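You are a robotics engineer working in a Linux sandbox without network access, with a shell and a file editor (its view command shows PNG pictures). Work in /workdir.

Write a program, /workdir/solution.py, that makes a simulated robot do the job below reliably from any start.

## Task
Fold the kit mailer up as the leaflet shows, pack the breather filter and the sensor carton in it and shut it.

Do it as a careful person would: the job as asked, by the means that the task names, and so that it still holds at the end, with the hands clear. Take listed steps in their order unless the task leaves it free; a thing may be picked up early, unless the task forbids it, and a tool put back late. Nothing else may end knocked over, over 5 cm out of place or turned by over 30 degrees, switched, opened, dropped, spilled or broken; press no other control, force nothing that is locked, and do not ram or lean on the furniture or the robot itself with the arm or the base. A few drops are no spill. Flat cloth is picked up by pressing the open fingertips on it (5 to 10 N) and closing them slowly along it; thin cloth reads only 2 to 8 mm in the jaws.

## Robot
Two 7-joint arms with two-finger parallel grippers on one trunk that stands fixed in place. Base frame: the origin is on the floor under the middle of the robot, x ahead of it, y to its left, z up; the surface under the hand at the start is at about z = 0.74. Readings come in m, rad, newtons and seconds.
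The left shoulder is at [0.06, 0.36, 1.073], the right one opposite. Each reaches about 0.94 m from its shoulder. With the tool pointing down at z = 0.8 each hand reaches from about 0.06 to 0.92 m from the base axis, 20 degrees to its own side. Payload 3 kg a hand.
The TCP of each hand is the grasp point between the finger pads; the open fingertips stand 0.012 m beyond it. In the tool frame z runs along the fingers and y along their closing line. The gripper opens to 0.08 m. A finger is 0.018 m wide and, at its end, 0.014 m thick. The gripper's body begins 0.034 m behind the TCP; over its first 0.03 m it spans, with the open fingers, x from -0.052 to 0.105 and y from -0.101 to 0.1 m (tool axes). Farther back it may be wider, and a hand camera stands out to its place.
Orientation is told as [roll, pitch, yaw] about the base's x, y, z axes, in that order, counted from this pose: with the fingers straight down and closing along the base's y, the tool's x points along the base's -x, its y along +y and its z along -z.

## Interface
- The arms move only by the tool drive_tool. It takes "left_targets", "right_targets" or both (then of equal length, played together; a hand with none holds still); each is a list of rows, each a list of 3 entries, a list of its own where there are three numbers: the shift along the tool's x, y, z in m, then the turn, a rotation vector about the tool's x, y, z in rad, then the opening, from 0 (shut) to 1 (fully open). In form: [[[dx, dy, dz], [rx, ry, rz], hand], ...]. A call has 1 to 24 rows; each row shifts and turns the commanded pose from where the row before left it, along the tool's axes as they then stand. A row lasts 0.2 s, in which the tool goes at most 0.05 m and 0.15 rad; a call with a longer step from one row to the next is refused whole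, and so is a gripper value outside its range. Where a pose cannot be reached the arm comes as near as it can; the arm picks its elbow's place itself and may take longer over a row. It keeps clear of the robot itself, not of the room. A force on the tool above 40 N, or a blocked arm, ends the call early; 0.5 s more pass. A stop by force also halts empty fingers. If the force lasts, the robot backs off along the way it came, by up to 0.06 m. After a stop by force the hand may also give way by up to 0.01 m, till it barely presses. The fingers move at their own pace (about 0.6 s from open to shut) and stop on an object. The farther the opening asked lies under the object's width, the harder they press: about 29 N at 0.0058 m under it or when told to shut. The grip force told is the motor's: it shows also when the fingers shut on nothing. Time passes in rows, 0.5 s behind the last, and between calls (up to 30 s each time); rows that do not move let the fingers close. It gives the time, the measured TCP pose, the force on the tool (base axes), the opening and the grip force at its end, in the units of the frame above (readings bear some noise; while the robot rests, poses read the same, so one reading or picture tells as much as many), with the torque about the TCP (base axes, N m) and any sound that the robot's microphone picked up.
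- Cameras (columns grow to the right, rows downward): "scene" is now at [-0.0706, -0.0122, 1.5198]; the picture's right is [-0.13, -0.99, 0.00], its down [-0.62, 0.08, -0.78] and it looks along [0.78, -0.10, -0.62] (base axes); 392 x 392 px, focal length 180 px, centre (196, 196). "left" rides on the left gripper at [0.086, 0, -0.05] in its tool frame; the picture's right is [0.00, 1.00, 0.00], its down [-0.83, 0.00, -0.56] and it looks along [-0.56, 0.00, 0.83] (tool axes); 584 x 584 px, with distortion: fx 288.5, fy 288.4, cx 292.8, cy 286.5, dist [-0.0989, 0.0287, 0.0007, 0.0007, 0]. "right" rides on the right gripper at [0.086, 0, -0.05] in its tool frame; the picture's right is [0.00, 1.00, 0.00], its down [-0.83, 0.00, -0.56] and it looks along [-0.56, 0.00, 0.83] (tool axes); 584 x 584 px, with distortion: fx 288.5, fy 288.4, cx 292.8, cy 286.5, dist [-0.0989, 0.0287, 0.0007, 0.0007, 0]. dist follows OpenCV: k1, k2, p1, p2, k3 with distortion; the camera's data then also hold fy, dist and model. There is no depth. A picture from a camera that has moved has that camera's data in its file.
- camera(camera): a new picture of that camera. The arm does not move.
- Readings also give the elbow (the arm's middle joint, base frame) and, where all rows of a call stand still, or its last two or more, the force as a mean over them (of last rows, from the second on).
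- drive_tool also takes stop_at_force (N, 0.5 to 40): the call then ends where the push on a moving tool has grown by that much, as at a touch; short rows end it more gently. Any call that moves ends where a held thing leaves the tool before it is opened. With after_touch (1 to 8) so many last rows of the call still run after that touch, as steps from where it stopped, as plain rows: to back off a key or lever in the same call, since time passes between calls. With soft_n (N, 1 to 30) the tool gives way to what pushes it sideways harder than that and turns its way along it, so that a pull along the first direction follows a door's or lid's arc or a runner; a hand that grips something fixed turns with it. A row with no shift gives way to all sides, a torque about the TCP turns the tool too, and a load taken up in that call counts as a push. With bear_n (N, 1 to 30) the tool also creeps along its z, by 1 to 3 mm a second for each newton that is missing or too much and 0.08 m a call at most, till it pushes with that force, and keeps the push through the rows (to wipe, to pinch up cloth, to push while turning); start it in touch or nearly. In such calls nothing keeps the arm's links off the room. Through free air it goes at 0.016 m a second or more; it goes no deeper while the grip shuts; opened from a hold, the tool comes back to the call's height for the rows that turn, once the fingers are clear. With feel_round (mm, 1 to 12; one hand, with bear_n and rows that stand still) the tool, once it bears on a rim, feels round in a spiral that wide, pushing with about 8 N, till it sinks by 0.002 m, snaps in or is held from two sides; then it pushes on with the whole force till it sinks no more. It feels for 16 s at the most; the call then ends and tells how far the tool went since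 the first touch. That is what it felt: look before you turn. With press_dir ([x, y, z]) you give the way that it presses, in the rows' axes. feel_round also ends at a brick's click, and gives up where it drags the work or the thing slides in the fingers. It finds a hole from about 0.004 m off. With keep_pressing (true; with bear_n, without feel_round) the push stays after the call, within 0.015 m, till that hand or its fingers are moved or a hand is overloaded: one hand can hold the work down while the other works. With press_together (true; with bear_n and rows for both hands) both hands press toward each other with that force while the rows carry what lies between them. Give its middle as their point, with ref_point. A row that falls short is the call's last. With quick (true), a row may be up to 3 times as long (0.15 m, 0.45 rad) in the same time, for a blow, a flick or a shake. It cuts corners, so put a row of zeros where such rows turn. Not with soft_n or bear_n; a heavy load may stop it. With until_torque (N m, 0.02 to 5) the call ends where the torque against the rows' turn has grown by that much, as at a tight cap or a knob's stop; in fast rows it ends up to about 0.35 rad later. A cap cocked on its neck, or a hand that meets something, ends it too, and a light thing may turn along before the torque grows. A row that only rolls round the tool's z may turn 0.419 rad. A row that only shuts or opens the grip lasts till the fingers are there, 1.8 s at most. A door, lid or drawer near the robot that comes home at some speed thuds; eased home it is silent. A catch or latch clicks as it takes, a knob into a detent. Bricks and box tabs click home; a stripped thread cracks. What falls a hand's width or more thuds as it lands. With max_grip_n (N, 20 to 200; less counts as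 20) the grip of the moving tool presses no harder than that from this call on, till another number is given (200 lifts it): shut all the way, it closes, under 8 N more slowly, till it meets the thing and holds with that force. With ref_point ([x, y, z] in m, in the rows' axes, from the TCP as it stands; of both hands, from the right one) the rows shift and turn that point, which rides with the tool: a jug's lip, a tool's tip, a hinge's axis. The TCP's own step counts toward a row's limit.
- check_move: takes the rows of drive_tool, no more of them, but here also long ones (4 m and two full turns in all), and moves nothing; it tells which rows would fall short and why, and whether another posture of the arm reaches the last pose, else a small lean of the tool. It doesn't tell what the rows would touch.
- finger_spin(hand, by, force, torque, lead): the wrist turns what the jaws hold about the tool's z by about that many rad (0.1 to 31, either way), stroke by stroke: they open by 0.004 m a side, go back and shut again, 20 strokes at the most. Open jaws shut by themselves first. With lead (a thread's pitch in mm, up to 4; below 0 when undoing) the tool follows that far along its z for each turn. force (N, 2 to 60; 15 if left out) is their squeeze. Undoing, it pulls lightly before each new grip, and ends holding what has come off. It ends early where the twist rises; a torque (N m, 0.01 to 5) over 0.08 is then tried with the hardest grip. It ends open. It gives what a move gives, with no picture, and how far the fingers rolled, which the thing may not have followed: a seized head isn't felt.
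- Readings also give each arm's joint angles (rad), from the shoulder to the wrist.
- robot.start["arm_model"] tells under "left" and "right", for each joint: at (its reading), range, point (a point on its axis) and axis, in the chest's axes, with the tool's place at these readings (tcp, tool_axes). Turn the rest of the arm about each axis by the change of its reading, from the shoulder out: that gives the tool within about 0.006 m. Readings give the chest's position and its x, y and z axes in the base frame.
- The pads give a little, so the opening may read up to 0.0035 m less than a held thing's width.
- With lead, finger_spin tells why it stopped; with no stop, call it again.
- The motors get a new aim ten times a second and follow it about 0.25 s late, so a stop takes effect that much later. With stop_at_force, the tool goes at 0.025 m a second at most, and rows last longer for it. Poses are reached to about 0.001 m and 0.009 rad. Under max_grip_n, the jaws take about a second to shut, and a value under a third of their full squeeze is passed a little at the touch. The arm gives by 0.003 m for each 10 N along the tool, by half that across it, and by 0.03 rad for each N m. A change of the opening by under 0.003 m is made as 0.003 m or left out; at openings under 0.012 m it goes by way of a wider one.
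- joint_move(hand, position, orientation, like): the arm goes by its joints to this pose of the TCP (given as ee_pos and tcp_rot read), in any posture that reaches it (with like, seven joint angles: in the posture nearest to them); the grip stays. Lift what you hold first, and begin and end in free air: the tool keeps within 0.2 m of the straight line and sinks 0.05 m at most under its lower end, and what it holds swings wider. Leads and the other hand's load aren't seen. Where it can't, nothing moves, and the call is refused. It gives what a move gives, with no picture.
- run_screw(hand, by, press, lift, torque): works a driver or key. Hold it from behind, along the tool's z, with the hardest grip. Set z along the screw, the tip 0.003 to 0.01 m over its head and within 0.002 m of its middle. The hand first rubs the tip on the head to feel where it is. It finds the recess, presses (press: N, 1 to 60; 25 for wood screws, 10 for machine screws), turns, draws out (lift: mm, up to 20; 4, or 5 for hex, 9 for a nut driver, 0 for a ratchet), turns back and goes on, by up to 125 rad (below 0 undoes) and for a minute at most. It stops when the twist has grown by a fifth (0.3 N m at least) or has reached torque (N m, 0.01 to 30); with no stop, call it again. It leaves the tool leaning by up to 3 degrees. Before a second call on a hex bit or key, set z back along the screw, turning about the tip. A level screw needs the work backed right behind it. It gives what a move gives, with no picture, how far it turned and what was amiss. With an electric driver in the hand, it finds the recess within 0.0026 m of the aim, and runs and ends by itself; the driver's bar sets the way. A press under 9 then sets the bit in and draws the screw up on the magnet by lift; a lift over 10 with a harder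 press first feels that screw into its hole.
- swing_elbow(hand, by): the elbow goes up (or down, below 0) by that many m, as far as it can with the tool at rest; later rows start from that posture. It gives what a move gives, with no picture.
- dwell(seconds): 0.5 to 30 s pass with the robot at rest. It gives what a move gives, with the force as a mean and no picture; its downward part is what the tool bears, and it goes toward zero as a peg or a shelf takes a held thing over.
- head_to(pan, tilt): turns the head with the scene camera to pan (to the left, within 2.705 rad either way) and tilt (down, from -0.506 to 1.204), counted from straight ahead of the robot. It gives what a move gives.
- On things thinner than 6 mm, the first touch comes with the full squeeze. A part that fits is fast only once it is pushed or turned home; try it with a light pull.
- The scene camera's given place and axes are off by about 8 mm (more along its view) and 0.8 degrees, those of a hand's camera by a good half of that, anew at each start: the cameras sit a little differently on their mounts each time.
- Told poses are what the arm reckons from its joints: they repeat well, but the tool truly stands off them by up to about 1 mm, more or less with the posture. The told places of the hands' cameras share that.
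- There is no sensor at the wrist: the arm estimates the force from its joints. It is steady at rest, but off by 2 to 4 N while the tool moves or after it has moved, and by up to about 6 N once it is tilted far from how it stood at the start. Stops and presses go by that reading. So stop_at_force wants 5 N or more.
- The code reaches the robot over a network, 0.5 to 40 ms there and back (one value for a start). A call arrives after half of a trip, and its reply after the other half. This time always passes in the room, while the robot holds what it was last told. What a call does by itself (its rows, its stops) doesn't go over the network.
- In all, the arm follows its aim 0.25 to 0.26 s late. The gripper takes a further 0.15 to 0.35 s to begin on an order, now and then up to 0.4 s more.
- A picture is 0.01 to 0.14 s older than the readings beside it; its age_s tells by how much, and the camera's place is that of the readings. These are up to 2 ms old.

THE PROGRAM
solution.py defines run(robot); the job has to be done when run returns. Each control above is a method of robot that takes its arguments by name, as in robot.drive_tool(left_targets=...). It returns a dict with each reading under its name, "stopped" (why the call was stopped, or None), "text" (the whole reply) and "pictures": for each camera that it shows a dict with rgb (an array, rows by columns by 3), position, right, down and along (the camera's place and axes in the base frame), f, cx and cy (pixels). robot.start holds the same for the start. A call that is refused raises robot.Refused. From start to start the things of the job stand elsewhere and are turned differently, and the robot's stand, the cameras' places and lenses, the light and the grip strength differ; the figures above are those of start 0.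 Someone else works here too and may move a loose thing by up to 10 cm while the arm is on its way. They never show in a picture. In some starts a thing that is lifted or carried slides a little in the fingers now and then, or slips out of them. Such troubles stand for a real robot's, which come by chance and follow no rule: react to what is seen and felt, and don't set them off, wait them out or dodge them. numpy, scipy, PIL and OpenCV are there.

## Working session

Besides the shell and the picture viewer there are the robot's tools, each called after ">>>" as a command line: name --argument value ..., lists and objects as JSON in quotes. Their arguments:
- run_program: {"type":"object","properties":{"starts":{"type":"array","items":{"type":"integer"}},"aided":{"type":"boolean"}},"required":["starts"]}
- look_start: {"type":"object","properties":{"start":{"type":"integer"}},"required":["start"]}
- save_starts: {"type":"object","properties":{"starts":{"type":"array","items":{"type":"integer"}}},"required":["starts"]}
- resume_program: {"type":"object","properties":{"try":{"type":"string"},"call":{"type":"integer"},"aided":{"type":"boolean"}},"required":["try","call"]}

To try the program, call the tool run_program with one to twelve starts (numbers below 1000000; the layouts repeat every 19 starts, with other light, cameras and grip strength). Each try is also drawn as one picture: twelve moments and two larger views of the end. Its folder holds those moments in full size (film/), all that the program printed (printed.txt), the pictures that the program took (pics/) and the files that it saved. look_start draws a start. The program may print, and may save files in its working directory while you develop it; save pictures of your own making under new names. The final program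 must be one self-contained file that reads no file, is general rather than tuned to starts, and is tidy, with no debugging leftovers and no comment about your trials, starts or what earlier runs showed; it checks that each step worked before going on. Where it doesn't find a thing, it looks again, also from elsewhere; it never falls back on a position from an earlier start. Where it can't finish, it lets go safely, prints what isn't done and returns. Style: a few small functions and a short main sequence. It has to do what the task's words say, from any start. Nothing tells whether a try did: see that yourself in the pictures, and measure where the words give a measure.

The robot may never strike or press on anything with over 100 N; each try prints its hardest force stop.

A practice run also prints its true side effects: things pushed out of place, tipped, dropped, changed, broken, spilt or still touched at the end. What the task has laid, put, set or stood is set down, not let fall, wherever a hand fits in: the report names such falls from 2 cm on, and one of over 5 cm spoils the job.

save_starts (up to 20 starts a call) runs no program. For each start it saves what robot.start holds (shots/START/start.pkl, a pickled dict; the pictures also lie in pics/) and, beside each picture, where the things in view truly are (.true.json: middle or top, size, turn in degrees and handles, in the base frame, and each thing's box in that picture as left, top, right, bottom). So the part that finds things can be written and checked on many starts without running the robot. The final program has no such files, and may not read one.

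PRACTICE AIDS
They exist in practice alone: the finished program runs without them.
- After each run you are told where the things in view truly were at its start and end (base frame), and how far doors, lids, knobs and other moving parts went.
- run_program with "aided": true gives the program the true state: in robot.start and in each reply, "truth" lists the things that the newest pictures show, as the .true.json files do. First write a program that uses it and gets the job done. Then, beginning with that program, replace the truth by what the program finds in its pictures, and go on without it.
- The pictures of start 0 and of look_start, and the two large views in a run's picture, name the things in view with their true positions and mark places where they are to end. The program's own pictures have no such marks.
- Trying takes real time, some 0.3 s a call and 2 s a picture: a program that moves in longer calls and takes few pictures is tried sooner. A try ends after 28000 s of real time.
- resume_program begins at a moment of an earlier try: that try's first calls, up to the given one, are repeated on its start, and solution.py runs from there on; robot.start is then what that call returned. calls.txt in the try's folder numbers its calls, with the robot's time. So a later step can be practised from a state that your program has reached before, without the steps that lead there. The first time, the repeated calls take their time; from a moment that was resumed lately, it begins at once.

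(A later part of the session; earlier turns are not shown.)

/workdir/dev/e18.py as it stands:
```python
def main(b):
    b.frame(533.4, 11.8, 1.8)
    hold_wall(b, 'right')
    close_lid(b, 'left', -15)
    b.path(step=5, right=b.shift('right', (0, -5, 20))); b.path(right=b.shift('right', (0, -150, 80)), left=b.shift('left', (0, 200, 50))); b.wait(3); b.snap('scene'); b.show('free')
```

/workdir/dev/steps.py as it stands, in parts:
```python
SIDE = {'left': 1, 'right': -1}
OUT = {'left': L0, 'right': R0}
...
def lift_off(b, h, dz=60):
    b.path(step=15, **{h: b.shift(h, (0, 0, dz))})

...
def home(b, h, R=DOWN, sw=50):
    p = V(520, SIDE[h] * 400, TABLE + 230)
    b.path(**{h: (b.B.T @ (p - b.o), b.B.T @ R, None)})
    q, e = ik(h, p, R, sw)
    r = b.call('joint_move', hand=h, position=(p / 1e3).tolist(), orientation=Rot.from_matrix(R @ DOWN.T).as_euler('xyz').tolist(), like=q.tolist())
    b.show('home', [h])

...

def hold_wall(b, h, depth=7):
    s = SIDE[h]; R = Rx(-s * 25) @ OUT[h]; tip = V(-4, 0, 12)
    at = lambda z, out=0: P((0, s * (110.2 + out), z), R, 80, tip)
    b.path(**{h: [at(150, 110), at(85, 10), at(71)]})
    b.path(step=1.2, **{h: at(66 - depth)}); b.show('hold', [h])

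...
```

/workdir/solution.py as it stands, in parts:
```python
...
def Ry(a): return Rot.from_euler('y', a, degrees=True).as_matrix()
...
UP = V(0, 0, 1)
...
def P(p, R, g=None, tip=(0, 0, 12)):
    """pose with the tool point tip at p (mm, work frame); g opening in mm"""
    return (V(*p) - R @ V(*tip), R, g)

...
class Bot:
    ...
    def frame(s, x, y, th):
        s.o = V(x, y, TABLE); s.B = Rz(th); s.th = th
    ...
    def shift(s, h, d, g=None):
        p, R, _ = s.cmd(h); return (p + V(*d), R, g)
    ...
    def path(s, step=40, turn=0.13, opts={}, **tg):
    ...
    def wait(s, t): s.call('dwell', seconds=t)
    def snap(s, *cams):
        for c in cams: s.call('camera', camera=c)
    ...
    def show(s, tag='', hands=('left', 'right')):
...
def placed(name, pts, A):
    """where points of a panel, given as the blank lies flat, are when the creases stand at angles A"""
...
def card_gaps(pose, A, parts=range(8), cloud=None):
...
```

```bash
cd /workdir; cat dev/e18.py dev/e10.py dev/e11.py dev/e15.py dev/e16.py; ./lg 1 250; ls runs/061_start0 runs/061_start0/film runs/060_start0/pics
```

```text
def main(b):
    b.frame(533.4, 11.8, 1.8)
    hold_wall(b, 'right')
    close_lid(b, 'left', -15)
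    b.path(step=5, right=b.shift('right', (0, -5, 20))); b.path(right=b.shift('right', (0, -150, 80)), left=b.shift('left', (0, 200, 50))); b.wait(3); b.snap('scene'); b.show('free')
def main(b):
    b.snap('scene'); b.locate()
    RH = Ry(38) @ DOWN
    b.path(right=P((35, -50, 120), RH, 80), left=P((-150, 120, 150), L0, 0))
    hold(b, 'right', 25, -5, RH, 80, 26, side=(3, 0)); b.snap('scene')
    edge_lift(b, 'left', L0, (-66.4, 45), (-1, 0), 63, 56, 10)
    catch(b, 'left', L0, (-65.4, 55), (-1, 0), 63)
    b.path(step=15, right=[b.shift('right', (5, 0, 14)), b.shift('right', (50, -40, 50))]); b.path(right=P((100, -250, 150), RH, 80))
    b.snap('scene'); b.locate()
    grip = b.cmd('left')
    b.path(left=b.shift('left', (0, 0, 4)))
    b.frame(450, 55, 0)
    b.path(step=20, turn=0.06, left=(grip[0] + V(0, 0, 4), grip[1], 0))
    b.path(left=grip); b.snap('scene'); b.show('carried')
    hold(b, 'right', 110, -20, RH, 80, 25); b.snap('scene')
    overfold_front(b, 'left', 55)
    lift_off(b, 'right', 30)
    RS = Rx(15) @ R0
    b.path(left=P((100, 200, 180), DOWN, 0), right=P((20, -190, 120), RS, 80)); b.snap('scene'); b.locate()
    hold(b, 'right', 0, -192, RS, 80, 25); b.snap('scene')
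    RL = Ry(-10) @ DOWN
    b.path(left=P((300, -30, 100), RL, 0))
    edge_lift(b, 'left', RL, (66.4, -60), (1, 0), 249.1, 45, 4.5)
    b.snap('scene')
    raise_back(b, 'left', -60)
    b.snap('scene')
def main(b):
    RH = Ry(38) @ DOWN
    b.frame(533.4, 50.2, -2.9)
    grip = b.cmd('left')
    b.path(left=b.shift('left', (0, 0, 4)))
    b.frame(450, 55, 0)
    b.path(step=20, turn=0.06, left=(grip[0] + V(0, 0, 4), grip[1], 0))
    b.path(step=0.8, left=grip); b.snap('scene'); b.show('carried')
    hold(b, 'right', 110, -20, RH, 80, 25); b.snap('scene')
    overfold_front(b, 'left', 55)
    lift_off(b, 'right', 30)
    RS = Rx(15) @ R0
    b.path(left=P((100, 200, 180), DOWN, 0), right=P((20, -190, 120), RS, 80)); b.snap('scene'); b.locate()
    hold(b, 'right', 0, -192, RS, 80, 25); b.snap('scene')
    RL = Ry(-10) @ DOWN
    b.path(left=P((300, -30, 100), RL, 0))
    edge_lift(b, 'left', RL, (66.4, -60), (1, 0), 249.1, 45, 4.5)
    b.snap('scene')
    raise_back(b, 'left', -60)
    b.snap('scene')
def main(b):
    b.snap('scene'); b.locate()
    at = lambda z: dict(left=P((0, 200, z), DOWN, 0), right=P((0, -200, z), DOWN, 0))
    b.path(**at(120)); b.path(**at(20)); b.path(step=5, **at(7))
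    for z in (1.0, 0.0):
        b.path(step=1, **at(z)); b.show('pressed')
    x, y, th = b.o[0], b.o[1], b.th
    for d in ((-50, 0, 0), (-50, -30, 25), (-70, 0, -20), (-70, 0, 0)):
        b.frame(x + d[0], y + d[1], th + d[2])
        b.path(step=8, **at(0)); b.show('dragged')
    b.path(step=5, **at(30)); b.show('free')
def main(b):
    b.frame(444.7, 54, 0.3); b.p['right'][2] -= 8
    home(b, 'left')
    lift_off(b, 'right', 110); b.sync('right'); b.path(right=P((-20, -280, 200), R0, 0)); home(b, 'right', R0); b.snap('scene'); b.locate()
    pinch_front(b, 'right', -75, to=(520, 15, 0))
    fold_ear(b, 'left', False)
    b.path(left=P((-30, 270, 130), Rx(-30) @ L0, 0))
    fold_ear(b, 'left', True)
    right_back(b, 'left')
    b.path(left=P((-35, 250, 130), DOWN, 0)); b.snap('scene')
    roll_side(b, 'left')
runs/061_start0
2/528s hold bw=90 fw=90 lid=-8 liw=90 llw=89 low=90 lwt=90 rfe=90 riw=92 rlw=89 row=90 rwt=87 | [-0.  0.  1.] 0 t0 | r [   0.6 -113.2   63.3] F[-4. -0. 13.] sw68 q-1.3,0.7,-0.5
   near l.body/tf -5@2
4/535s lid bw=91 lid=8 rlw=42 tf=54 | [-35.  13.   6.] 17 t2 | l [-14.2 -14.6 177.9] F[ 1. -0.  1.] sw47 q-0.9,1.1,-0.3
5/538s lid lid=41 rlw=-41 tf=50 | [-45.  14.   1.] 21 t0 | l [-71.3 -17.6 138.5] F[ 4. -6.  8.] sw45 q-1.0,1.0,-0.1
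6/542s free bw=91 fw=90 lid=13 liw=90 llw=89 lwt=90 rfe=90 riw=92 rlw=-8 row=90 rwt=87 tf=42 | [-46.  14.   1.] 22 t0 | l [-24.1 -15.4 224.1] F[-0. -1. -1.] sw47 q-0.9,1.2,-0.3
8/546s (44, 62) lid=46 rlw=-18 tf=67 | [-31.  27.   1.] 24 t0 | l [-29.1 -15.1 142.6] F[-0. -2.  2.] sw51 q-0.8,1.2,-0.4
9/548s (50, 86) lid=59 rlw=-15 | [-14.  37.   1.] 27 t0 | l [-28.1 -14.7 120.8] F[-1. -0.  1.] sw47 q-1.0,1.0,-0.2
10/550s (57, 112) lid=68 rlw=-22 | [ 2. 45.  1.] 30 t0 | l [-19.1 -14.7 100.1] F[-1. -1.  1.] sw44 q-1.1,0.9,-0.1
11/551s (65, 112) lid=74 rlw=-25 | [ 3. 46.  1.] 30 t0 | l [-23.6 -15.3  88.4] F[-1. -0.  2.] sw41 q-1.3,0.9,0.0
12/552s (71, 107) lid=76 rlw=-27 | [ 5. 48.  1.] 30 t0 | l [-28.9 -14.6  79.7] F[-1.  0.  1.] sw37 q-1.5,0.8,0.2
14/555s shut lid=86 rlw=-33 tf=48 | [ 1. 48.  1.] 28 t0 | l [-40.3 -15.2  56.1] F[-3.  3. 13.] sw37 q-1.6,0.8,0.3
15/556s pressed  | [ 1. 48.  1.] 28 t0 | l [-40.4 -15.7  54.8] F[-4.  3. 17.] sw37 q-1.6,0.8,0.3
16/558s free bw=91 fw=91 lid=51 liw=90 llw=89 lwt=90 rfe=90 riw=92 rlw=-9 row=90 rwt=87 tf=53 | [ 1. 48.  1.] 28 t0 | l [-41.  -14.6 147.9] F[ 0. -1.  0.] sw35 q-1.3,0.8,0.1
   near r.body/rlw -22@0
   near r.body/rlw -5@0
20/565s free bw=91 fw=91 lid=51 liw=90 llw=89 low=90 lwt=90 rfe=90 rlw=-9 row=90 rwt=87 tf=53 | [ 1. 48.  1.] 28 t0 | r [   0.1 -268.8  157.1] F[0. 0. 1.] sw71 q-1.1,1.0,-0.8 | l [-40.8 184.8 198.1] F[ 1. -1. -0.] sw35 q-1.3,0.7,-0.2
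runs/060_start0/pics:
328_scene.json
328_scene.png
335_scene.json
335_scene.png
336_left.json
336_left.png

runs/061_start0:
calls.txt
film
film.png
log.txt
pics
printed.txt
solution.py

runs/061_start0/film:
00_484s.png
01_484s.png
02_509s.png
03_509s.png
04_509s.png
05_538s.png
06_538s.png
07_565s.png
08_565s.png
09_565s.png
10_565s.png
11_565s.png
```

View /workdir/runs/061_start0/film.png

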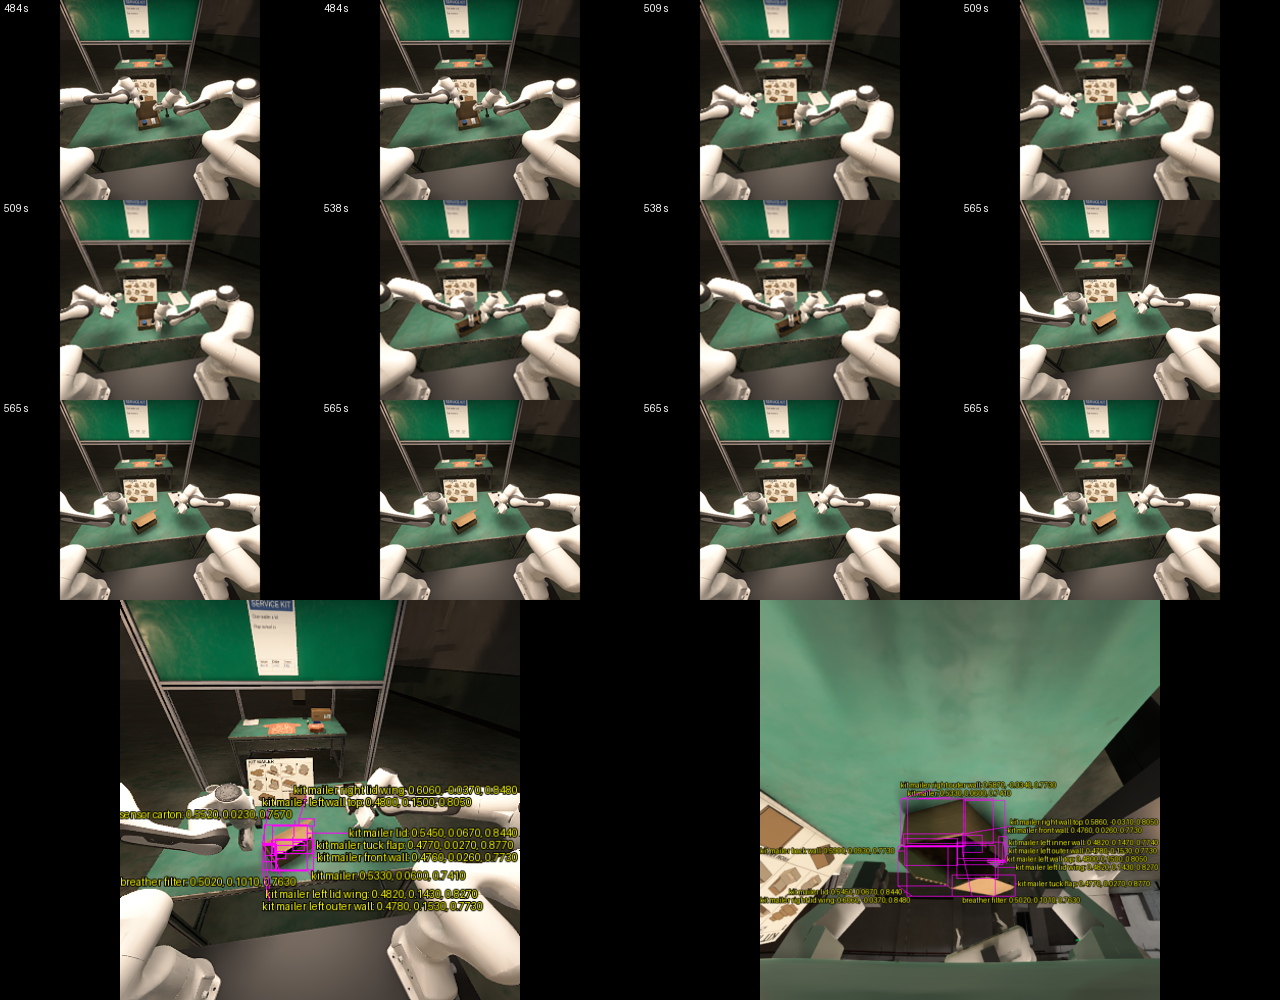

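```bash
cd /workdir; ls start0/pics shots/0 shots/0/pics; python3 -c "
import json
T=json.load(open('shots/0/pics/000_scene.true.json'))
T=T['things'] if isinstance(T,dict) else T
for t in T: print(json.dumps(t)[:420])
" | head -50; cat runs/060_start0/log.txt | cut -c1-220
```

```text
shots/0:
pics
start.pkl

shots/0/pics:
000_left.json
000_left.png
000_left.true.json
000_right.json
000_right.png
000_right.true.json
000_scene.json
000_scene.png
000_scene.true.json

start0/pics:
000_left.json
000_left.png
000_right.json
000_right.png
000_scene.json
000_scene.png
{"name": "kit mailer", "centre": [0.53, 0.05, 0.741], "size": [0.216, 0.133, 0.003], "yaw": -93.0, "tilt": 0, "foot_top_z": [0.74, 0.743], "box": [145, 233, 189, 257]}
{"name": "breather filter", "centre": [0.686, 0.25, 0.76], "size": [0.048, 0.048, 0.04], "yaw": 163.0, "tilt": 0, "foot_top_z": [0.74, 0.78], "box": [127, 218, 137, 229]}
{"name": "kit mailer inside", "top": [0.534, 0.05, 0.743], "size": [0.172, 0.106], "yaw": -93.0}
{"name": "sensor carton", "centre": [0.662, -0.178, 0.754], "size": [0.08, 0.045, 0.028], "yaw": 0.0, "tilt": 0, "foot_top_z": [0.74, 0.768], "box": [201, 214, 211, 228]}
{"name": "kit mailer right back ear", "centre": [0.62, -0.089, 0.741], "handles": [[0.615, -0.114, 0.741]], "moves": "turns", "axis": [-1.0, 0.05, 0.0], "pivot": [0.623, -0.059, 0.741], "now": 0.0, "shut_open": [90.0, 0.0], "box": [187, 225, 198, 233]}
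{"name": "kit mailer right inner wall", "centre": [0.519, -0.159, 0.741], "handles": [[0.518, -0.182, 0.741]], "moves": "turns", "axis": [-1.0, 0.05, 0.0], "pivot": [0.521, -0.128, 0.741], "now": 0.0, "shut_open": [90.0, 0.0], "box": [200, 232, 215, 252]}
{"name": "kit mailer right wall top", "centre": [0.521, -0.124, 0.741], "moves": "turns", "axis": [-1.0, 0.05, 0.0], "pivot": [0.521, -0.121, 0.741], "now": 0.0, "shut_open": [90.0, 0.0]}
{"name": "kit mailer right lid wing", "centre": [0.72, -0.08, 0.741], "handles": [[0.733, -0.103, 0.741]], "moves": "turns", "axis": [-1.0, 0.05, 0.0], "pivot": [0.718, -0.056, 0.741], "now": 0.0, "shut_open": [90.0, 0.0], "box": [184, 211, 194, 225]}
{"name": "kit mailer right outer wall", "centre": [0.523, -0.09, 0.741], "moves": "turns", "axis": [-1.0, 0.05, 0.0], "pivot": [0.524, -0.058, 0.741], "now": 0.0, "shut_open": [90.0, 0.0], "box": [188, 232, 202, 254]}
{"name": "kit mailer left front ear", "centre": [0.44, 0.19, 0.741], "handles": [[0.445, 0.214, 0.741]], "moves": "turns", "axis": [1.0, -0.05, 0.0], "pivot": [0.436, 0.16, 0.741], "now": -0.0, "shut_open": [90.0, 0.0], "box": [131, 257, 145, 268]}
{"name": "kit mailer left outer wall", "centre": [0.537, 0.19, 0.741], "moves": "turns", "axis": [1.0, -0.05, 0.0], "pivot": [0.535, 0.158, 0.741], "now": 0.0, "shut_open": [90.0, 0.0], "box": [132, 235, 148, 258]}
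{"name": "kit mailer left wall top", "centre": [0.538, 0.225, 0.741], "moves": "turns", "axis": [1.0, -0.05, 0.0], "pivot": [0.538, 0.221, 0.741], "now": 0.0, "shut_open": [90.0, 0.0]}
{"name": "kit mailer left inner wall", "centre": [0.54, 0.259, 0.741], "handles": [[0.541, 0.282, 0.741]], "moves": "turns", "axis": [1.0, -0.05, 0.0], "pivot": [0.538, 0.228, 0.741], "now": 0.0, "shut_open": [90.0, 0.0], "box": [118, 237, 135, 258]}
{"name": "kit mailer back wall", "centre": [0.628, 0.045, 0.741], "moves": "turns", "axis": [-0.05, -1.0, 0.0], "pivot": [0.596, 0.047, 0.741], "now": -0.0, "shut_open": [90.0, 0.0], "box": [149, 225, 187, 235]}
{"name": "kit mailer right front ear", "centre": [0.426, -0.08, 0.741], "handles": [[0.429, -0.104, 0.741]], "moves": "turns", "axis": [-1.0, 0.05, 0.0], "pivot": [0.426, -0.05, 0.741], "now": -0.0, "shut_open": [90.0, 0.0], "box": [188, 253, 201, 265]}
{"name": "kit mailer lid", "centre": [0.724, 0.041, 0.741], "moves": "turns", "axis": [-0.05, -1.0, 0.0], "pivot": [0.659, 0.044, 0.741], "now": -0.0, "shut_open": [90.0, 0.0], "box": [151, 210, 185, 227]}
   near r.body/rlw -13@1
   near r.body/rlw -11@0
   near r.body/rlw -9@0
3/491s pinched bw=90 fw=89 liw=90 llw=72 low=90 lwt=90 riw=92 rlw=140 row=90 rwt=87 | [-0. -1.  2.] 0 t0 | r [-66.9 -59.2  43.1] F[-0.  5.  2.] sw64 q-1.5,0.8,-0.2
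0.0029
   near r.body/rlw -3@0
4/493s down  | [-0. -1.  1.] 0 t0 | r [-66.8 -59.1  42.8] F[-2.  1. 16.] sw63 q-1.5,0.8,-0.2
6/496s flap bw=86 lid=-22 rlw=89 tf=47 | [ 1. -1.  1.] 0 t0 | l [121.5  58.9 199.8] F[-2. -2.  4.] sw63 q-1.5,0.8,-0.4
7/499s flap bw=87 lid=-34 tf=102 | [ 1. -1.  1.] 0 t0 | l [129.4  58.7 176.7] F[-0.  0.  7.] sw61 q-2.8,0.8,0.4
9/503s flap back lid=-7 rlw=80 tf=61 | [-6.  3.  4.] 4 t2 | l [ 56.5  66.8 210.4] F[11. 10.  5.] sw56 q-2.3,0.8,0.3
   ! left hand out of reach, approached as far as the arm can: row 1 (row 1: the arm can't take that pose from this posture; short by 0.0 m and 0.052 rad)
11/508s free bw=89 fw=90 lid=-8 liw=90 llw=72 low=90 lwt=90 riw=92 rlw=76 row=90 rwt=87 tf=54 | [-0. -1.  2.] 0 t0 | l [-48.9 227.  259.4] F[0. 0. 0.] sw77 q-0.9,0.9,-0.7
   near r.body/rlw -4@0
   near r.body/rlw -4@0
   near r.body/rlw -5@0
   near r.body/rlw -6@0
located [533.4  11.2] 1.8
18/517s wings held lid=-10 llw=98 rlw=99 | [-0.  1.  1.] 0 t0 | l [ 28.2  98.9 152.9] F[-0.  0. -1.] sw71 q-1.2,0.7,-0.5 | r [ 29.3 -99.3 151.2] F[ 1. -2.  0.] sw75 q-1.1,0.8,-0.6
19/519s lid lid=-8 llw=89 rlw=89 | [-0.  1.  1.] 0 t0 | l [  3.8  98.4 136.4] F[-1.  1. -1.] sw69 q-1.2,0.6,-0.5 | r [  4.9 -99.2 135.2] F[-1. -1.  2.] sw74 q-1.2,0.7,-0.6
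20/521s lid  | [-0.  1.  1.] 0 t0 | l [-17.   96.5 111.5] F[ 0. -0. -1.] sw68 q-1.3,0.5,-0.4 | r [-17.8 -99.7 110.5] F[-1.  1.  1.] sw74 q-1.3,0.7,-0.6
21/522s lid  | [-0.  1.  1.] 0 t0 | l [-29.5  96.2  84.1] F[-1.  1.  0.] sw66 q-1.4,0.5,-0.4 | r [-29.7 -99.8  84.4] F[-0.  2.  2.] sw72 q-1.3,0.6,-0.5
22/524s free bw=90 fw=90 lid=-8 liw=90 llw=89 low=90 lwt=90 riw=92 rlw=89 row=90 rwt=87 tf=54 | [-0.  1.  1.] 0 t0 | l [-34.1 182.9 145.5] F[ 1. -1. -0.] sw70 q-1.2,0.6,-0.6 | r [ -30.1 -185.8  146.2] F[ 1. -0.  1.] sw75
```

```bash
cd /workdir; python3 - <<'EOF'
import re
s=open('dev/steps.py').read()
i=s.index('def hold_wall')
s=s[:i]+'''def straddle(h, y, l, a, r, q, gap=0):
    """one fingertip on the flap, r from its crease, the other on the lid, q from it"""
    A = {'bw': 90, 'lid': l, 'tf': a}
    F, Q = placed('tf', (259 + r, y, 0), A), placed('lid', (259 - q, y, -gap), A)
    g = np.linalg.norm(Q - F)
    return P((F + Q) / 2, Ry(np.degrees(np.arctan2(F[2] - Q[2], Q[0] - F[0]))) @ OUT[h], g)

def close_lid(b, h, y, l0=-8, a0=54, fold=128):
    s = SIDE[h]; k = np.sign(OUT[h][0, 1])
    def tip(a, dz=0):
        p = placed('tf', (315.5, y, 0), {'bw': 90, 'lid': l0, 'tf': a})
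        return P(p + UP * dz, Ry(-l0) @ OUT[h], 54, (0, -k * (27 + 10), 12))
    b.path(**{h: [P((0, s * 200, 300), OUT[h], 54), tip(a0, 50), tip(a0, 8)]})
    b.warn = False
    b.path(step=4, **{h: [tip(a) for a in np.linspace(a0, 90, 5)]}); b.show('flap 90')
    b.path(step=4, turn=0.08, **{h: [straddle(h, y, l0, *v) for v in ((100, 46, 12, 3), (110, 45, 22, 1.5), (120, 43, 33), (fold, 42, 42))]}); b.show('flap folded')
    for L in np.split(np.linspace(l0, 72, 17)[1:], 4):
        b.path(step=8, turn=0.06, **{h: [straddle(h, y, l, fold, 42, 42) for l in L]}); b.show(f'lid {L[-1]:.0f}')
    b.snap('scene')
    b.path(step=4, turn=0.06, **{h: [straddle(h, y, 72, *v) for v in ((120, 36, 45), (112, 29, 49), (104, 21, 54), (92, 12, 58))]}); b.show('let in')
    on = lambda l, t, g, dz=0: P(placed('lid', (259 - 58, y, 0), {'bw': 90, 'lid': l}) + UP * dz, Ry(t) @ OUT[h], g, (0, k * g / 2, 12))
    b.path(step=4, turn=0.06, **{h: [on(72, 10, 72), on(72, 20, 72)]}); b.show('turned')
    b.path(step=3, turn=0.06, **{h: [on(78, 14, 60), on(84, 8, 52), on(90, 0, 48)]}); b.show('shut')
    for dz in (-2, -4, -6):
        b.path(step=1, **{h: on(90, 0, 48, dz)}); b.show('pressed')
    b.path(step=3, **{h: on(90, 0, 48, 15)}); b.show('eased')
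    lift_off(b, h, 100); b.show('free')
    b.warn = True
'''
open('dev/steps.py','w').write(s)
open('dev/e18.py','w').write('''def main(b):
    b.frame(533.4, 11.8, 1.8)
    close_lid(b, 'left', 0)
    b.path(left=b.shift('left', (0, 200, 50))); b.wait(3); b.snap('scene'); b.show('free')
''')
EOF
./mk e18; python3 - <<'EOF'
exec(open('/workdir/solution.py').read())
base={'bw':90,'fw':90,'llw':89,'rlw':89,'low':90,'row':90,'lwt':90,'rwt':90,'liw':90,'riw':90,'lfe':90,'rfe':90,'lbe':90,'rbe':90}
for v in [(-8,100,46,12,3),(-8,110,45,22,1.5),(-8,128,42,42),(30,128,42,42),(64,128,42,42),(68,128,42,42),(72,128,42,42),(72,120,36,45),(72,112,29,49),(72,104,21,54),(72,92,12,58)]:
    p=straddle('left',0,*v); A={**base,'lid':v[0],'tf':v[1]}
    G=card_gaps(p,A)
    print(v,'g%.0f'%p[2],'lean%.0f'%np.degrees(np.arctan2(-p[1][0,2],-p[1][2,2])),'tip',placed('tf',(315.5,0),A).round(0),{k:round(d,1) for k,d in G.items() if d<6})
EOF
```

```text
(-8, 100, 46, 12, 3) g50 lean14 tip [ 28.   0. 191.] {('pad+', 'lid'): np.float64(3.2), ('pad-', 'tf'): np.float64(0.5), ('pad+', 'tf'): np.float64(4.3)}
(-8, 110, 45, 22, 1.5) g46 lean18 tip [ 29.   0. 181.] {('pad+', 'lid'): np.float64(2.2), ('pad-', 'tf'): np.float64(1.3), ('pad+', 'tf'): np.float64(5.9)}
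(-8, 128, 42, 42) g40 lean34 tip [ 36.   0. 165.] {('pad+', 'lid'): np.float64(0.1), ('pad-', 'tf'): np.float64(0.7)}
(30, 128, 42, 42) g40 lean-4 tip [-20.   0. 124.] {('pad+', 'lid'): np.float64(0.1), ('pad-', 'tf'): np.float64(0.7)}
(64, 128, 42, 42) g40 lean-38 tip [-38.   0.  66.] {('pad+', 'lid'): np.float64(0.1), ('pad-', 'tf'): np.float64(0.7)}
(68, 128, 42, 42) g40 lean-42 tip [-38.   0.  59.] {('pad+', 'lid'): np.float64(0.1), ('pad-', 'tf'): np.float64(0.7)}
(72, 128, 42, 42) g40 lean-46 tip [-38.   0.  51.] {('pad-', 'fw'): np.float64(0.2), ('finger-', 'fw'): np.float64(0.4), ('pad+', 'lid'): np.float64(0.1), ('pad-', 'tf'): np.float64(0.7)}
(72, 120, 36, 45) g44 lean-32 tip [-45.   0.  49.] {('pad-', 'fw'): np.float64(0.1), ('pad+', 'lid'): np.float64(1.8), ('pad-', 'tf'): np.float64(1.3)}
(72, 112, 29, 49) g49 lean-18 tip [-53.   0.  48.] {('pad-', 'fw'): np.float64(5.8), ('pad+', 'lid'): np.float64(0.1), ('pad-', 'tf'): np.float64(1.2)}
(72, 104, 21, 54) g55 lean-6 tip [-61.   0.  48.] {('pad-', 'lid'): np.float64(4.1), ('pad+', 'lid'): np.float64(1.3), ('pad-', 'tf'): np.float64(0.8)}
(72, 92, 12, 58) g61 lean5 tip [-72.   0.  50.] {('pad-', 'lid'): np.float64(2.2), ('pad+', 'lid'): np.float64(0.1), ('pad-', 'tf'): np.float64(0.7)}
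```

```bash
cd /workdir; python3 - <<'EOF'
s=open('dev/steps.py').read()
s=s.replace("np.linspace(l0, 72, 17)","np.linspace(l0, 68, 17)").replace("[straddle(h, y, 72, *v) for v in ((120, 36, 45), (112, 29, 49), (104, 21, 54), (92, 12, 58))]","[straddle(h, y, *v) for v in ((69, 120, 36, 45), (71, 112, 29, 49), (73, 104, 21, 54), (74, 92, 12, 58))]").replace("on(72, 10, 72), on(72, 20, 72)","on(74, 10, 72), on(74, 18, 72)")
open('dev/steps.py','w').write(s)
EOF
./mk e18
```

```text
(no output)
```

>>> resume_program --try "060_start0" --call 271 --aided true

```text
start 0: the program ran to its end; ended at 562 s after 19 calls; force stops 0; side effects: none; picture: runs/062_start0/film.png
truly, at the start (base frame, m): kit mailer middle [0.53, 0.05, 0.741], turned -93.0 degrees; breather filter middle [0.686, 0.25, 0.76], turned 163.0 degrees; kit mailer inside top [0.534, 0.05, 0.743], turned -93.0 degrees; sensor carton middle [0.662, -0.178, 0.754], turned 0.0 degrees; kit mailer right back ear middle [0.62, -0.089, 0.741], turned to 0.0 degrees (shut 90.0, open 0.0); kit mailer right inner wall middle [0.519, -0.159, 0.741], turned to 0.0 degrees (shut 90.0, open 0.0); kit mailer right wall top middle [0.521, -0.124, 0.741], turned to 0.0 degrees (shut 90.0, open 0.0); kit mailer right lid wing middle [0.72, -0.08, 0.741], turned to 0.0 degrees (shut 90.0, open 0.0); kit mailer right outer wall middle [0.523, -0.09, 0.741], turned to 0.0 degrees (shut 90.0, open 0.0); kit mailer left front ear middle [0.44, 0.19, 0.741], turned to -0.0 degrees (shut 90.0, open 0.0); kit mailer left outer wall middle [0.537, 0.19, 0.741], turned to 0.0 degrees (shut 90.0, open 0.0); kit mailer left wall top middle [0.538, 0.225, 0.741], turned to 0.0 degrees (shut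 90.0, open 0.0); kit mailer left inner wall middle [0.54, 0.259, 0.741], turned to 0.0 degrees (shut 90.0, open 0.0); kit mailer back wall middle [0.628, 0.045, 0.741], turned to -0.0 degrees (shut 90.0, open 0.0); kit mailer right front ear middle [0.426, -0.08, 0.741], turned to -0.0 degrees (shut 90.0, open 0.0); kit mailer lid middle [0.724, 0.041, 0.741], turned to -0.0 degrees (shut 90.0, open 0.0)
truly, at the end (base frame, m): kit mailer middle [0.542, 0.011, 0.741], turned -88.0 degrees; kit mailer right wall top middle [0.545, -0.094, 0.805], turned to 86.9 degrees (shut 90.0, open 0.0); kit mailer right front ear middle [0.508, -0.095, 0.772], turned to 89.6 degrees (shut 90.0, open 0.0); kit mailer right outer wall middle [0.545, -0.097, 0.773], turned to 89.6 degrees (shut 90.0, open 0.0); kit mailer right lid wing middle [0.544, -0.086, 0.779], turned to 89.1 degrees (shut 90.0, open 0.0); kit mailer right inner wall middle [0.545, -0.09, 0.774], turned to 92.5 degrees (shut 90.0, open 0.0); kit mailer right back ear middle [0.581, -0.093, 0.771], turned to 89.6 degrees (shut 90.0, open 0.0); kit mailer left wall top middle [0.538, 0.116, 0.805], turned to 89.8 degrees (shut 90.0, open 0.0); kit mailer lid middle [0.542, 0.011, 0.802], turned to 91.0 degrees (shut 90.0, open 0.0); kit mailer front wall middle [0.475, 0.009, 0.773], turned to 89.3 degrees (shut 90.0, open 0.0); kit mailer tuck flap middle [0.478, 0.009, 0.772], turned to 88.6 degrees (shut 90.0, open 0.0); kit mailer left lid wing middle [0.538, 0.108, 0.779], turned to 89.2 degrees (shut 90.0, open 0.0); kit mailer left outer wall middle [0.538, 0.12, 0.773], turned to 89.6 degrees (shut 90.0, open 0.0); kit mailer left inner wall middle [0.538, 0.112, 0.774], turned to 89.6 degrees (shut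 90.0, open 0.0); kit mailer back wall middle [0.607, 0.013, 0.773], turned to 91.1 degrees (shut 90.0, open 0.0)
truly, parts that move: kit mailer right back ear turns from 90 (shut) to 0 (open) degrees: 0 at the start, 0 to 89.6 on the way, 89.6 at the end; kit mailer right inner wall turns from 90 (shut) to 0 (open) degrees: 0 at the start, 0 to 92.5 on the way, 92.5 at the end; kit mailer right wall top turns from 90 (shut) to 0 (open) degrees: 0 at the start, 0 to 86.9 on the way, 86.9 at the end; kit mailer right lid wing turns from 90 (shut) to 0 (open) degrees: 0 at the start, 0 to 89.1 on the way, 89.1 at the end; kit mailer right outer wall turns from 90 (shut) to 0 (open) degrees: 0 at the start, 0 to 89.6 on the way, 89.6 at the end; kit mailer left front ear turns from 90 (shut) to 0 (open) degrees: -0 at the start, -0 to 89.6 on the way, 89.6 at the end; kit mailer left outer wall turns from 90 (shut) to 0 (open) degrees: 0 at the start, 0 to 89.6 on the way, 89.6 at the end; kit mailer left wall top turns from 90 (shut) to 0 (open) degrees: 0 at the start, 0 to 89.8 on the way, 89.8 at the end
```

```bash
cd /workdir; ./lg 1 200
```

```text
runs/062_start0
2/530s flap 90 bw=90 lbe=90 lid=-8 llw=89 lwt=90 rbe=90 rfe=90 riw=92 rlw=89 row=90 rwt=87 tf=91 | [1. 0. 1.] 0 t0 | l [ 64.7  -0.6 196.9] F[-1. -0.  4.] sw52 q-0.8,1.3,-0.5
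3/533s flap folded tf=130 | [1. 0. 1.] 0 t0 | l [ 63.3  -0.1 162.1] F[-1. -1.  4.] sw59 q-0.6,1.7,-0.7
4/535s lid 11 fw=90 lid=9 | [-1.  0.  1.] 0 t0 | l [ 31.3   0.3 155.5] F[-1.  0.  3.] sw54 q-0.8,1.3,-0.5
5/538s lid 30 lid=27 liw=90 tf=132 | [-3.  0.  1.] 0 t0 | l [  3.6  -0.1 139.9] F[0. 0. 4.] sw46 q-1.1,1.0,-0.2
6/540s lid 49 lfe=90 lid=47 | [-3.  0.  1.] 0 t0 | l [-17.9   0.1 114.9] F[-1. -0.  4.] sw36 q-1.5,0.8,0.2
7/542s lid 68 lid=67 tf=131 | [-1.  0.  1.] 0 t0 | l [-29.6  -0.   84.6] F[1. 0. 3.] sw31 q-2.0,0.9,0.7
9/545s let in lid=75 low=90 tf=101 | [ 7. -1.  1.] 0 t0 | l [-33.    0.   86.5] F[-0. -1.  2.] sw47 q-1.0,1.0,-0.2
10/547s turned  | [ 5. -1.  1.] 0 t0 | l [-36.9  -0.2  96.4] F[ 1. -1.  1.] sw54 q-0.8,1.2,-0.4
11/550s shut lid=89 tf=90 | [ 8. -1.  1.] 0 t0 | l [-30.    0.3  65.7] F[-1. -0.  4.] sw46 q-1.1,0.9,-0.2
12/551s pressed lid=91 tf=89 | [ 8. -1.  1.] 0 t0 | l [-30.1   0.2  63.9] F[-0. -0.  3.] sw46 q-1.1,0.9,-0.2
13/552s pressed  | [ 9. -1.  1.] 0 t0 | l [-29.6   0.2  63.3] F[-2.  2.  8.] sw46 q-1.1,0.9,-0.2
14/553s pressed  | [ 9. -1.  1.] 0 t0 | l [-29.5   0.2  63.2] F[-3.  3. 11.] sw46 q-1.1,0.9,-0.2
15/555s eased  | [ 9. -1.  1.] 0 t0 | l [-29.5   0.5  80. ] F[-0. -1. -1.] sw46 q-1.1,0.9,-0.2
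16/557s free bw=91 fw=89 lfe=90 lid=91 liw=90 llw=89 lwt=90 rbe=90 rfe=90 riw=92 rlw=89 row=90 rwt=87 tf=89 | [ 9. -1.  1.] 0 t0 | l [-29.8   0.1 180. ] F[-1. -0. -1.] sw45 q-0.9,1.1,-0.3
19/562s free fw=89 lfe=90 lid=91 liw=90 llw=89 low=90 lwt=90 rbe=90 rfe=90 riw=92 rlw=89 row=90 rwt=87 tf=89 | [ 9. -1.  1.] 0 t0 | l [-29.4 199.6 230.7] F[ 0. -1. -0.] sw49 q-0.9,1.2,-0.6
```

View /workdir/runs/062_start0/film.png

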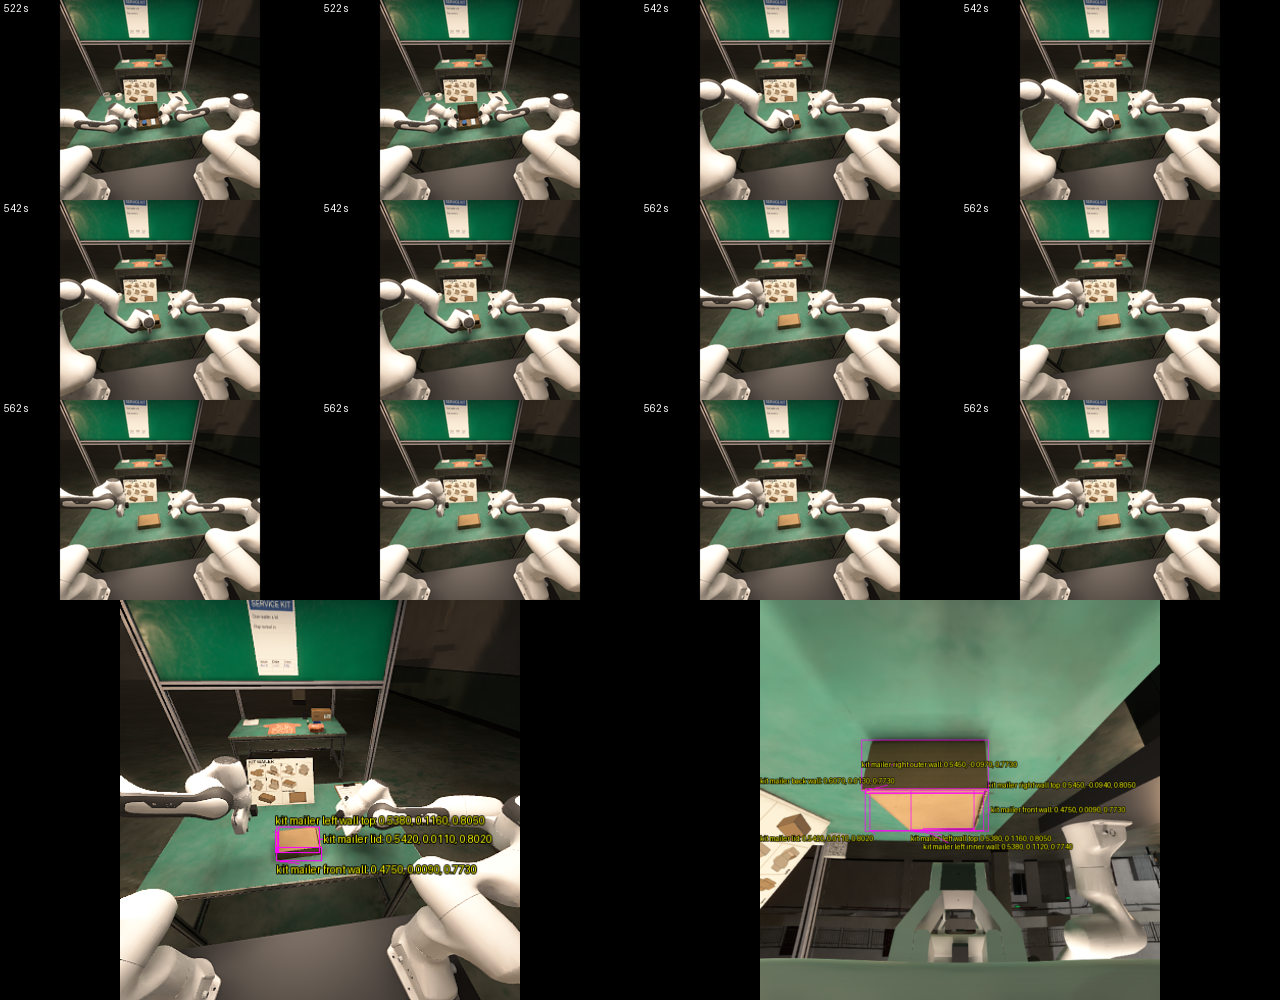

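```bash
cd /workdir; tail -15 runs/062_start0/printed.txt; nproc; free -g; python3 - <<'EOF'
import json,pickle,numpy as np
for n in range(19):
    T={}
    for c in ('scene','left','right'):
        d=json.load(open(f'shots/{n}/pics/000_{c}.true.json')); d=d['things'] if isinstance(d,dict) else d
        T.update({t['name']:t for t in d})
    m=T['kit mailer']; th=np.radians(m['yaw']+90); c=np.array(m['centre'][:2])*1e3
    R=np.array([[np.cos(th),-np.sin(th)],[np.sin(th),np.cos(th)]])
    s=pickle.load(open(f'shots/{n}/start.pkl','rb'))
    f=lambda k:(np.array(T[k]['centre'][:2])*1e3) if k in T else None
    print(n,'box',c.round(),round(m['yaw']+90),'z',m['foot_top_z'][0],'filt',f('breather filter'),((f('breather filter')-c)@R).round(),'cart',f('sensor carton'),((f('sensor carton')-c)@R).round(),T['sensor carton']['yaw'],'L',np.round(s['left_ee_pos'],2),'R',np.round(s['right_ee_pos'],2),[k for k in T if not k.startswith('kit mailer') and k not in('breather filter','sensor carton')])
EOF
```

```text
2
               total        used        free      shared  buff/cache   available
Mem:               3           0           3           0           0           3
Swap:              0           0           0
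0 box [530.  50.] -3 z 0.74 filt [686. 250.] [145. 208.] cart [ 662. -178.] [ 144. -221.] 0.0 L [0.47 0.21 1.05] R [ 0.63 -0.17  1.  ] []
1 box [424.  19.] 12 z 0.74 filt [539. 289.] [169. 240.] cart [ 723. -167.] [ 254. -244.] -176.0 L [0.49 0.19 0.98] R [ 0.58 -0.26  1.07] []
2 box [422. -50.] 21 z 0.74 filt [649. 281.] [331. 228.] cart [ 664. -278.] [ 144. -300.] 23.0 L [0.63 0.19 1.02] R [ 0.62 -0.31  1.02] []
3 box [417. -46.] -7 z 0.74 filt [649. 157.] [206. 230.] cart [ 486. -415.] [ 113. -358.] 47.0 L [0.64 0.12 1.07] R [ 0.48 -0.28  1.03] []
4 box [513. -64.] 32 z 0.74 filt [636. 248.] [270. 199.] cart [ 784. -176.] [ 170. -239.] 113.0 L [0.61 0.27 0.99] R [ 0.58 -0.21  1.03] []
5 box [453. -42.] -5 z 0.74 filt [624. 299.] [141. 355.] cart [ 549. -281.] [ 116. -230.] -116.0 L [0.55 0.2  1.  ] R [ 0.57 -0.21  1.06] []
6 box [438. 148.] -26 z 0.74 filt [688. 268.] [172. 217.] cart [ 671. -141.] [ 336. -158.] 105.0 L [0.3 0.7 1. ] R [ 0.48 -0.05  1.04] []
7 box [393.  14.] -28 z 0.74 filt [605. 224.] [ 89. 285.] cart [ 591. -316.] [ 330. -198.] -40.0 L [0.54 0.23 1.01] R [ 0.62 -0.22  0.99] ['leaflet']
8 box [ 444. -102.] -33 z 0.74 filt [569. 263.] [-94. 374.] cart [ 569. -448.] [ 293. -222.] -150.0 L [0.54 0.11 0.99] R [ 0.51 -0.33  0.99] []
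9 box [428.  20.] 3 z 0.74 filt [614. 255.] [198. 225.] cart [ 775. -148.] [ 338. -186.] 47.0 L [0.62 0.3  1.08] R [ 0.61 -0.26  1.  ] []
10 box [532.  44.] 181 z 0.74 filt [748. 299.] [-220. -251.] cart [ 458. -287.] [ 80. 330.] 132.0 L [0.55 0.29 1.01] R [ 0.54 -0.17  1.05] []
11 box [530.  99.] -22 z 0.74 filt [633. 460.] [-40. 373.] cart [ 605. -182.] [ 175. -232.] -158.0 L [0.3  0.7  0.98] R [ 0.6  -0.11  0.98] []
12 box [465. -19.] -28 z 0.74 filt [603. 263.] [-11. 314.] cart [ 508. -367.] [ 201. -287.] 5.0 L [0.64 0.21 1.04] R [ 0.5  -0.28  1.05] []
13 box [535.  51.] 30 z 0.74 filt [862. 405.] [460. 143.] cart [ 811. -165.] [ 131. -325.] -27.0 L [0.33 0.68 0.98] R [ 0.4  -0.61  0.97] []
14 box [463. -70.] 5 z 0.74 filt [706. 189.] [265. 237.] cart [ 609. -325.] [ 123. -267.] -123.0 L [0.63 0.25 1.07] R [ 0.51 -0.32  0.99] []
15 box [517. -18.] 12 z 0.74 filt [718. 256.] [254. 226.] cart [ 710. -196.] [ 152. -214.] 59.0 L [0.6  0.31 1.06] R [ 0.64 -0.29  1.  ] []
16 box [556.  70.] 9 z 0.74 filt [684. 320.] [166. 227.] cart [ 723. -152.] [ 130. -245.] -150.0 L [0.55 0.33 1.02] R [ 0.61 -0.15  1.04] []
17 box [470. -99.] 125 z 0.74 filt [738. 150.] [  50. -362.] cart [ 493. -381.] [-244.  143.] 135.0 L [0.64 0.2  1.03] R [ 0.52 -0.39  1.04] ['label roll']
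18 box [498.  97.] 36 z 0.74 filt [825. 341.] [408.   5.] cart [ 704. -174.] [   7. -340.] 171.0 L [0.32 0.69 1.01] R [ 0.65 -0.19  0.99] ['clipboard']
```

```bash
cd /workdir; cp dev/steps.py dev/steps_062.py; cat dev/geo.py; cat shots/0/pics/000_left.json; python3 - <<'EOF'
import pickle,numpy as np,cv2
ims=[]
for n in range(19):
    s=pickle.load(open(f'shots/{n}/start.pkl','rb')); p=s['pictures']['scene']
    if n==0: print({k:(v if k!='rgb' else v.shape) for k,v in p.items()}); print(s.keys())
    xs=np.arange(1200,50,-4.); ys=np.arange(700,-700,-4.)
    X,Y=np.meshgrid(xs,ys,indexing='ij'); W=np.stack([X,Y,0*X+740],-1)/1e3-np.array(p['position'])
    d=W@np.array(p['along']); u=p['cx']+p['f']*(W@np.array(p['right']))/d; v=p['cy']+p['f']*(W@np.array(p['down']))/d
    im=cv2.remap(p['rgb'],u.astype('f4'),v.astype('f4'),cv2.INTER_CUBIC)[...,::-1].copy()
    for x in (200,400,600,800,1000): cv2.line(im,(0,(1200-x)//4),(12,(1200-x)//4),(0,255,255)); cv2.putText(im,str(x),(14,(1200-x)//4+4),0,.3,(0,255,255))
    cv2.putText(im,str(n),(300,20),0,.7,(255,255,255),2); ims.append(im)
ims.append(0*im)
cv2.imwrite('/tmp/top.png',np.vstack([np.hstack(ims[i:i+5]) for i in range(0,20,5)]))
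EOF
```

```text
import json,numpy as np,cv2,glob
from collections import defaultdict
acc=defaultdict(list)
for i in range(19):
    T={}
    for c in ['scene','left','right']:
        for t in json.load(open(f'shots/{i}/pics/000_{c}.true.json'))['things']: T[t['name']]=t
    m=T['kit mailer']; th=np.radians(m['yaw']+90)
    if 'kit mailer left inner wall' in T and 'kit mailer right inner wall' in T:
        d=np.array(T['kit mailer left inner wall']['centre'])-T['kit mailer right inner wall']['centre']; th=np.arctan2(-d[0],d[1])
    R=np.array([[np.cos(th),-np.sin(th),0],[np.sin(th),np.cos(th),0],[0,0,1]])
    for n,t in T.items():
        if 'pivot' in t:
            acc[n].append(np.r_[R.T@(np.array(t['pivot'])-m['centre']),R.T@(np.array(t['centre'])-m['centre']), R.T@(np.array(t.get('handles',[t['centre']])[0])-m['centre'])])
        elif n not in('kit mailer','breather filter','sensor carton','kit mailer inside'): print(i,t)
for n in sorted(acc): print(n,len(acc[n]),np.round(np.mean(acc[n],0)*1000,1),np.round(np.std(acc[n],0).max()*1000,1))
def proj(c,P):
    Q=P-np.array(c['position']); x=Q@c['right'];y=Q@c['down'];z=Q@c['along']
    x=x/z;y=y/z
    if 'dist' in c:
        k1,k2,p1,p2,k3=c['dist'];r=x*x+y*y;s=1+k1*r+k2*r*r
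        x,y=x*s+2*p1*x*y+p2*(r+2*x*x),y*s+p1*(r+2*y*y)+2*p2*x*y
    return c['f']*x+c['cx'],c.get('fy',c['f'])*y+c['cy']
out=[]
for n in ['009_left','011_left','014_left']:
    c=json.load(open(f'runs/002_start0/pics/{n}.json')); im=cv2.imread(f'runs/002_start0/pics/{n}.png')
    X,Y=np.meshgrid(np.arange(340,-160,-0.5),np.arange(260,-260,-0.5),indexing='ij')
    th=np.radians(-3)
    P=np.stack([0.53+(X*np.cos(th)-Y*np.sin(th))/1e3,0.05+(X*np.sin(th)+Y*np.cos(th))/1e3,0*X+0.743],-1)
    u,v=proj(c,P)
    o=cv2.remap(im,u.astype('f4'),v.astype('f4'),cv2.INTER_CUBIC)
    for x in range(-150,340,50): cv2.line(o,(0,(340-x)*2),(15,(340-x)*2),(0,255,255)); cv2.putText(o,str(x),(16,(340-x)*2+4),0,0.4,(0,255,255))
    for y in range(-250,260,50): cv2.line(o,((260-y)*2,0),((260-y)*2,15),(0,255,255)); cv2.putText(o,str(y),((260-y)*2-10,28),0,0.4,(0,255,255))
    out.append(o)
cv2.imwrite('/tmp/a.png',np.hstack([out[0],out[1][:,:560]]));cv2.imwrite('/tmp/b.png',out[2])
{"position": [0.3859, 0.2064, 1.0995], "right": [0.0001, 1.0, 0.001], "down": [0.8263, -0.0006, 0.5632], "along": [0.5632, 0.0008, -0.8263], "f": 288.5, "cx": 292.8, "cy": 286.5, "fy": 288.4, "dist": [-0.0989, 0.0287, 0.0007, 0.0007, 0], "model": "radial", "age_s": 0.062}{'position': array([-0.0706, -0.0122,  1.5198]), 'right': array([-0.1295, -0.9916,  0.    ]), 'down': array([-0.6185,  0.0808, -0.7816]), 'along': array([ 0.775 , -0.1012, -0.6238]), 'f': 180.0, 'cx': 196.0, 'cy': 196.0, 'age_s': 0.085, 'rgb': (392, 392, 3)}
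dict_keys(['stopped', 'text', 'clock', 'left_ee_pos', 'left_tcp_rot', 'left_wrist_force', 'left_moment', 'left_gripper_width', 'left_gripper_force', 'left_joint angles', 'left_elbow', 'right_ee_pos', 'right_tcp_rot', 'right_wrist_force', 'right_moment', 'right_gripper_width', 'right_gripper_force', 'right_joint angles', 'right_elbow', 'chest position', 'chest axes', 'head pan, tilt', 'pictures', 'arm_model'])
```

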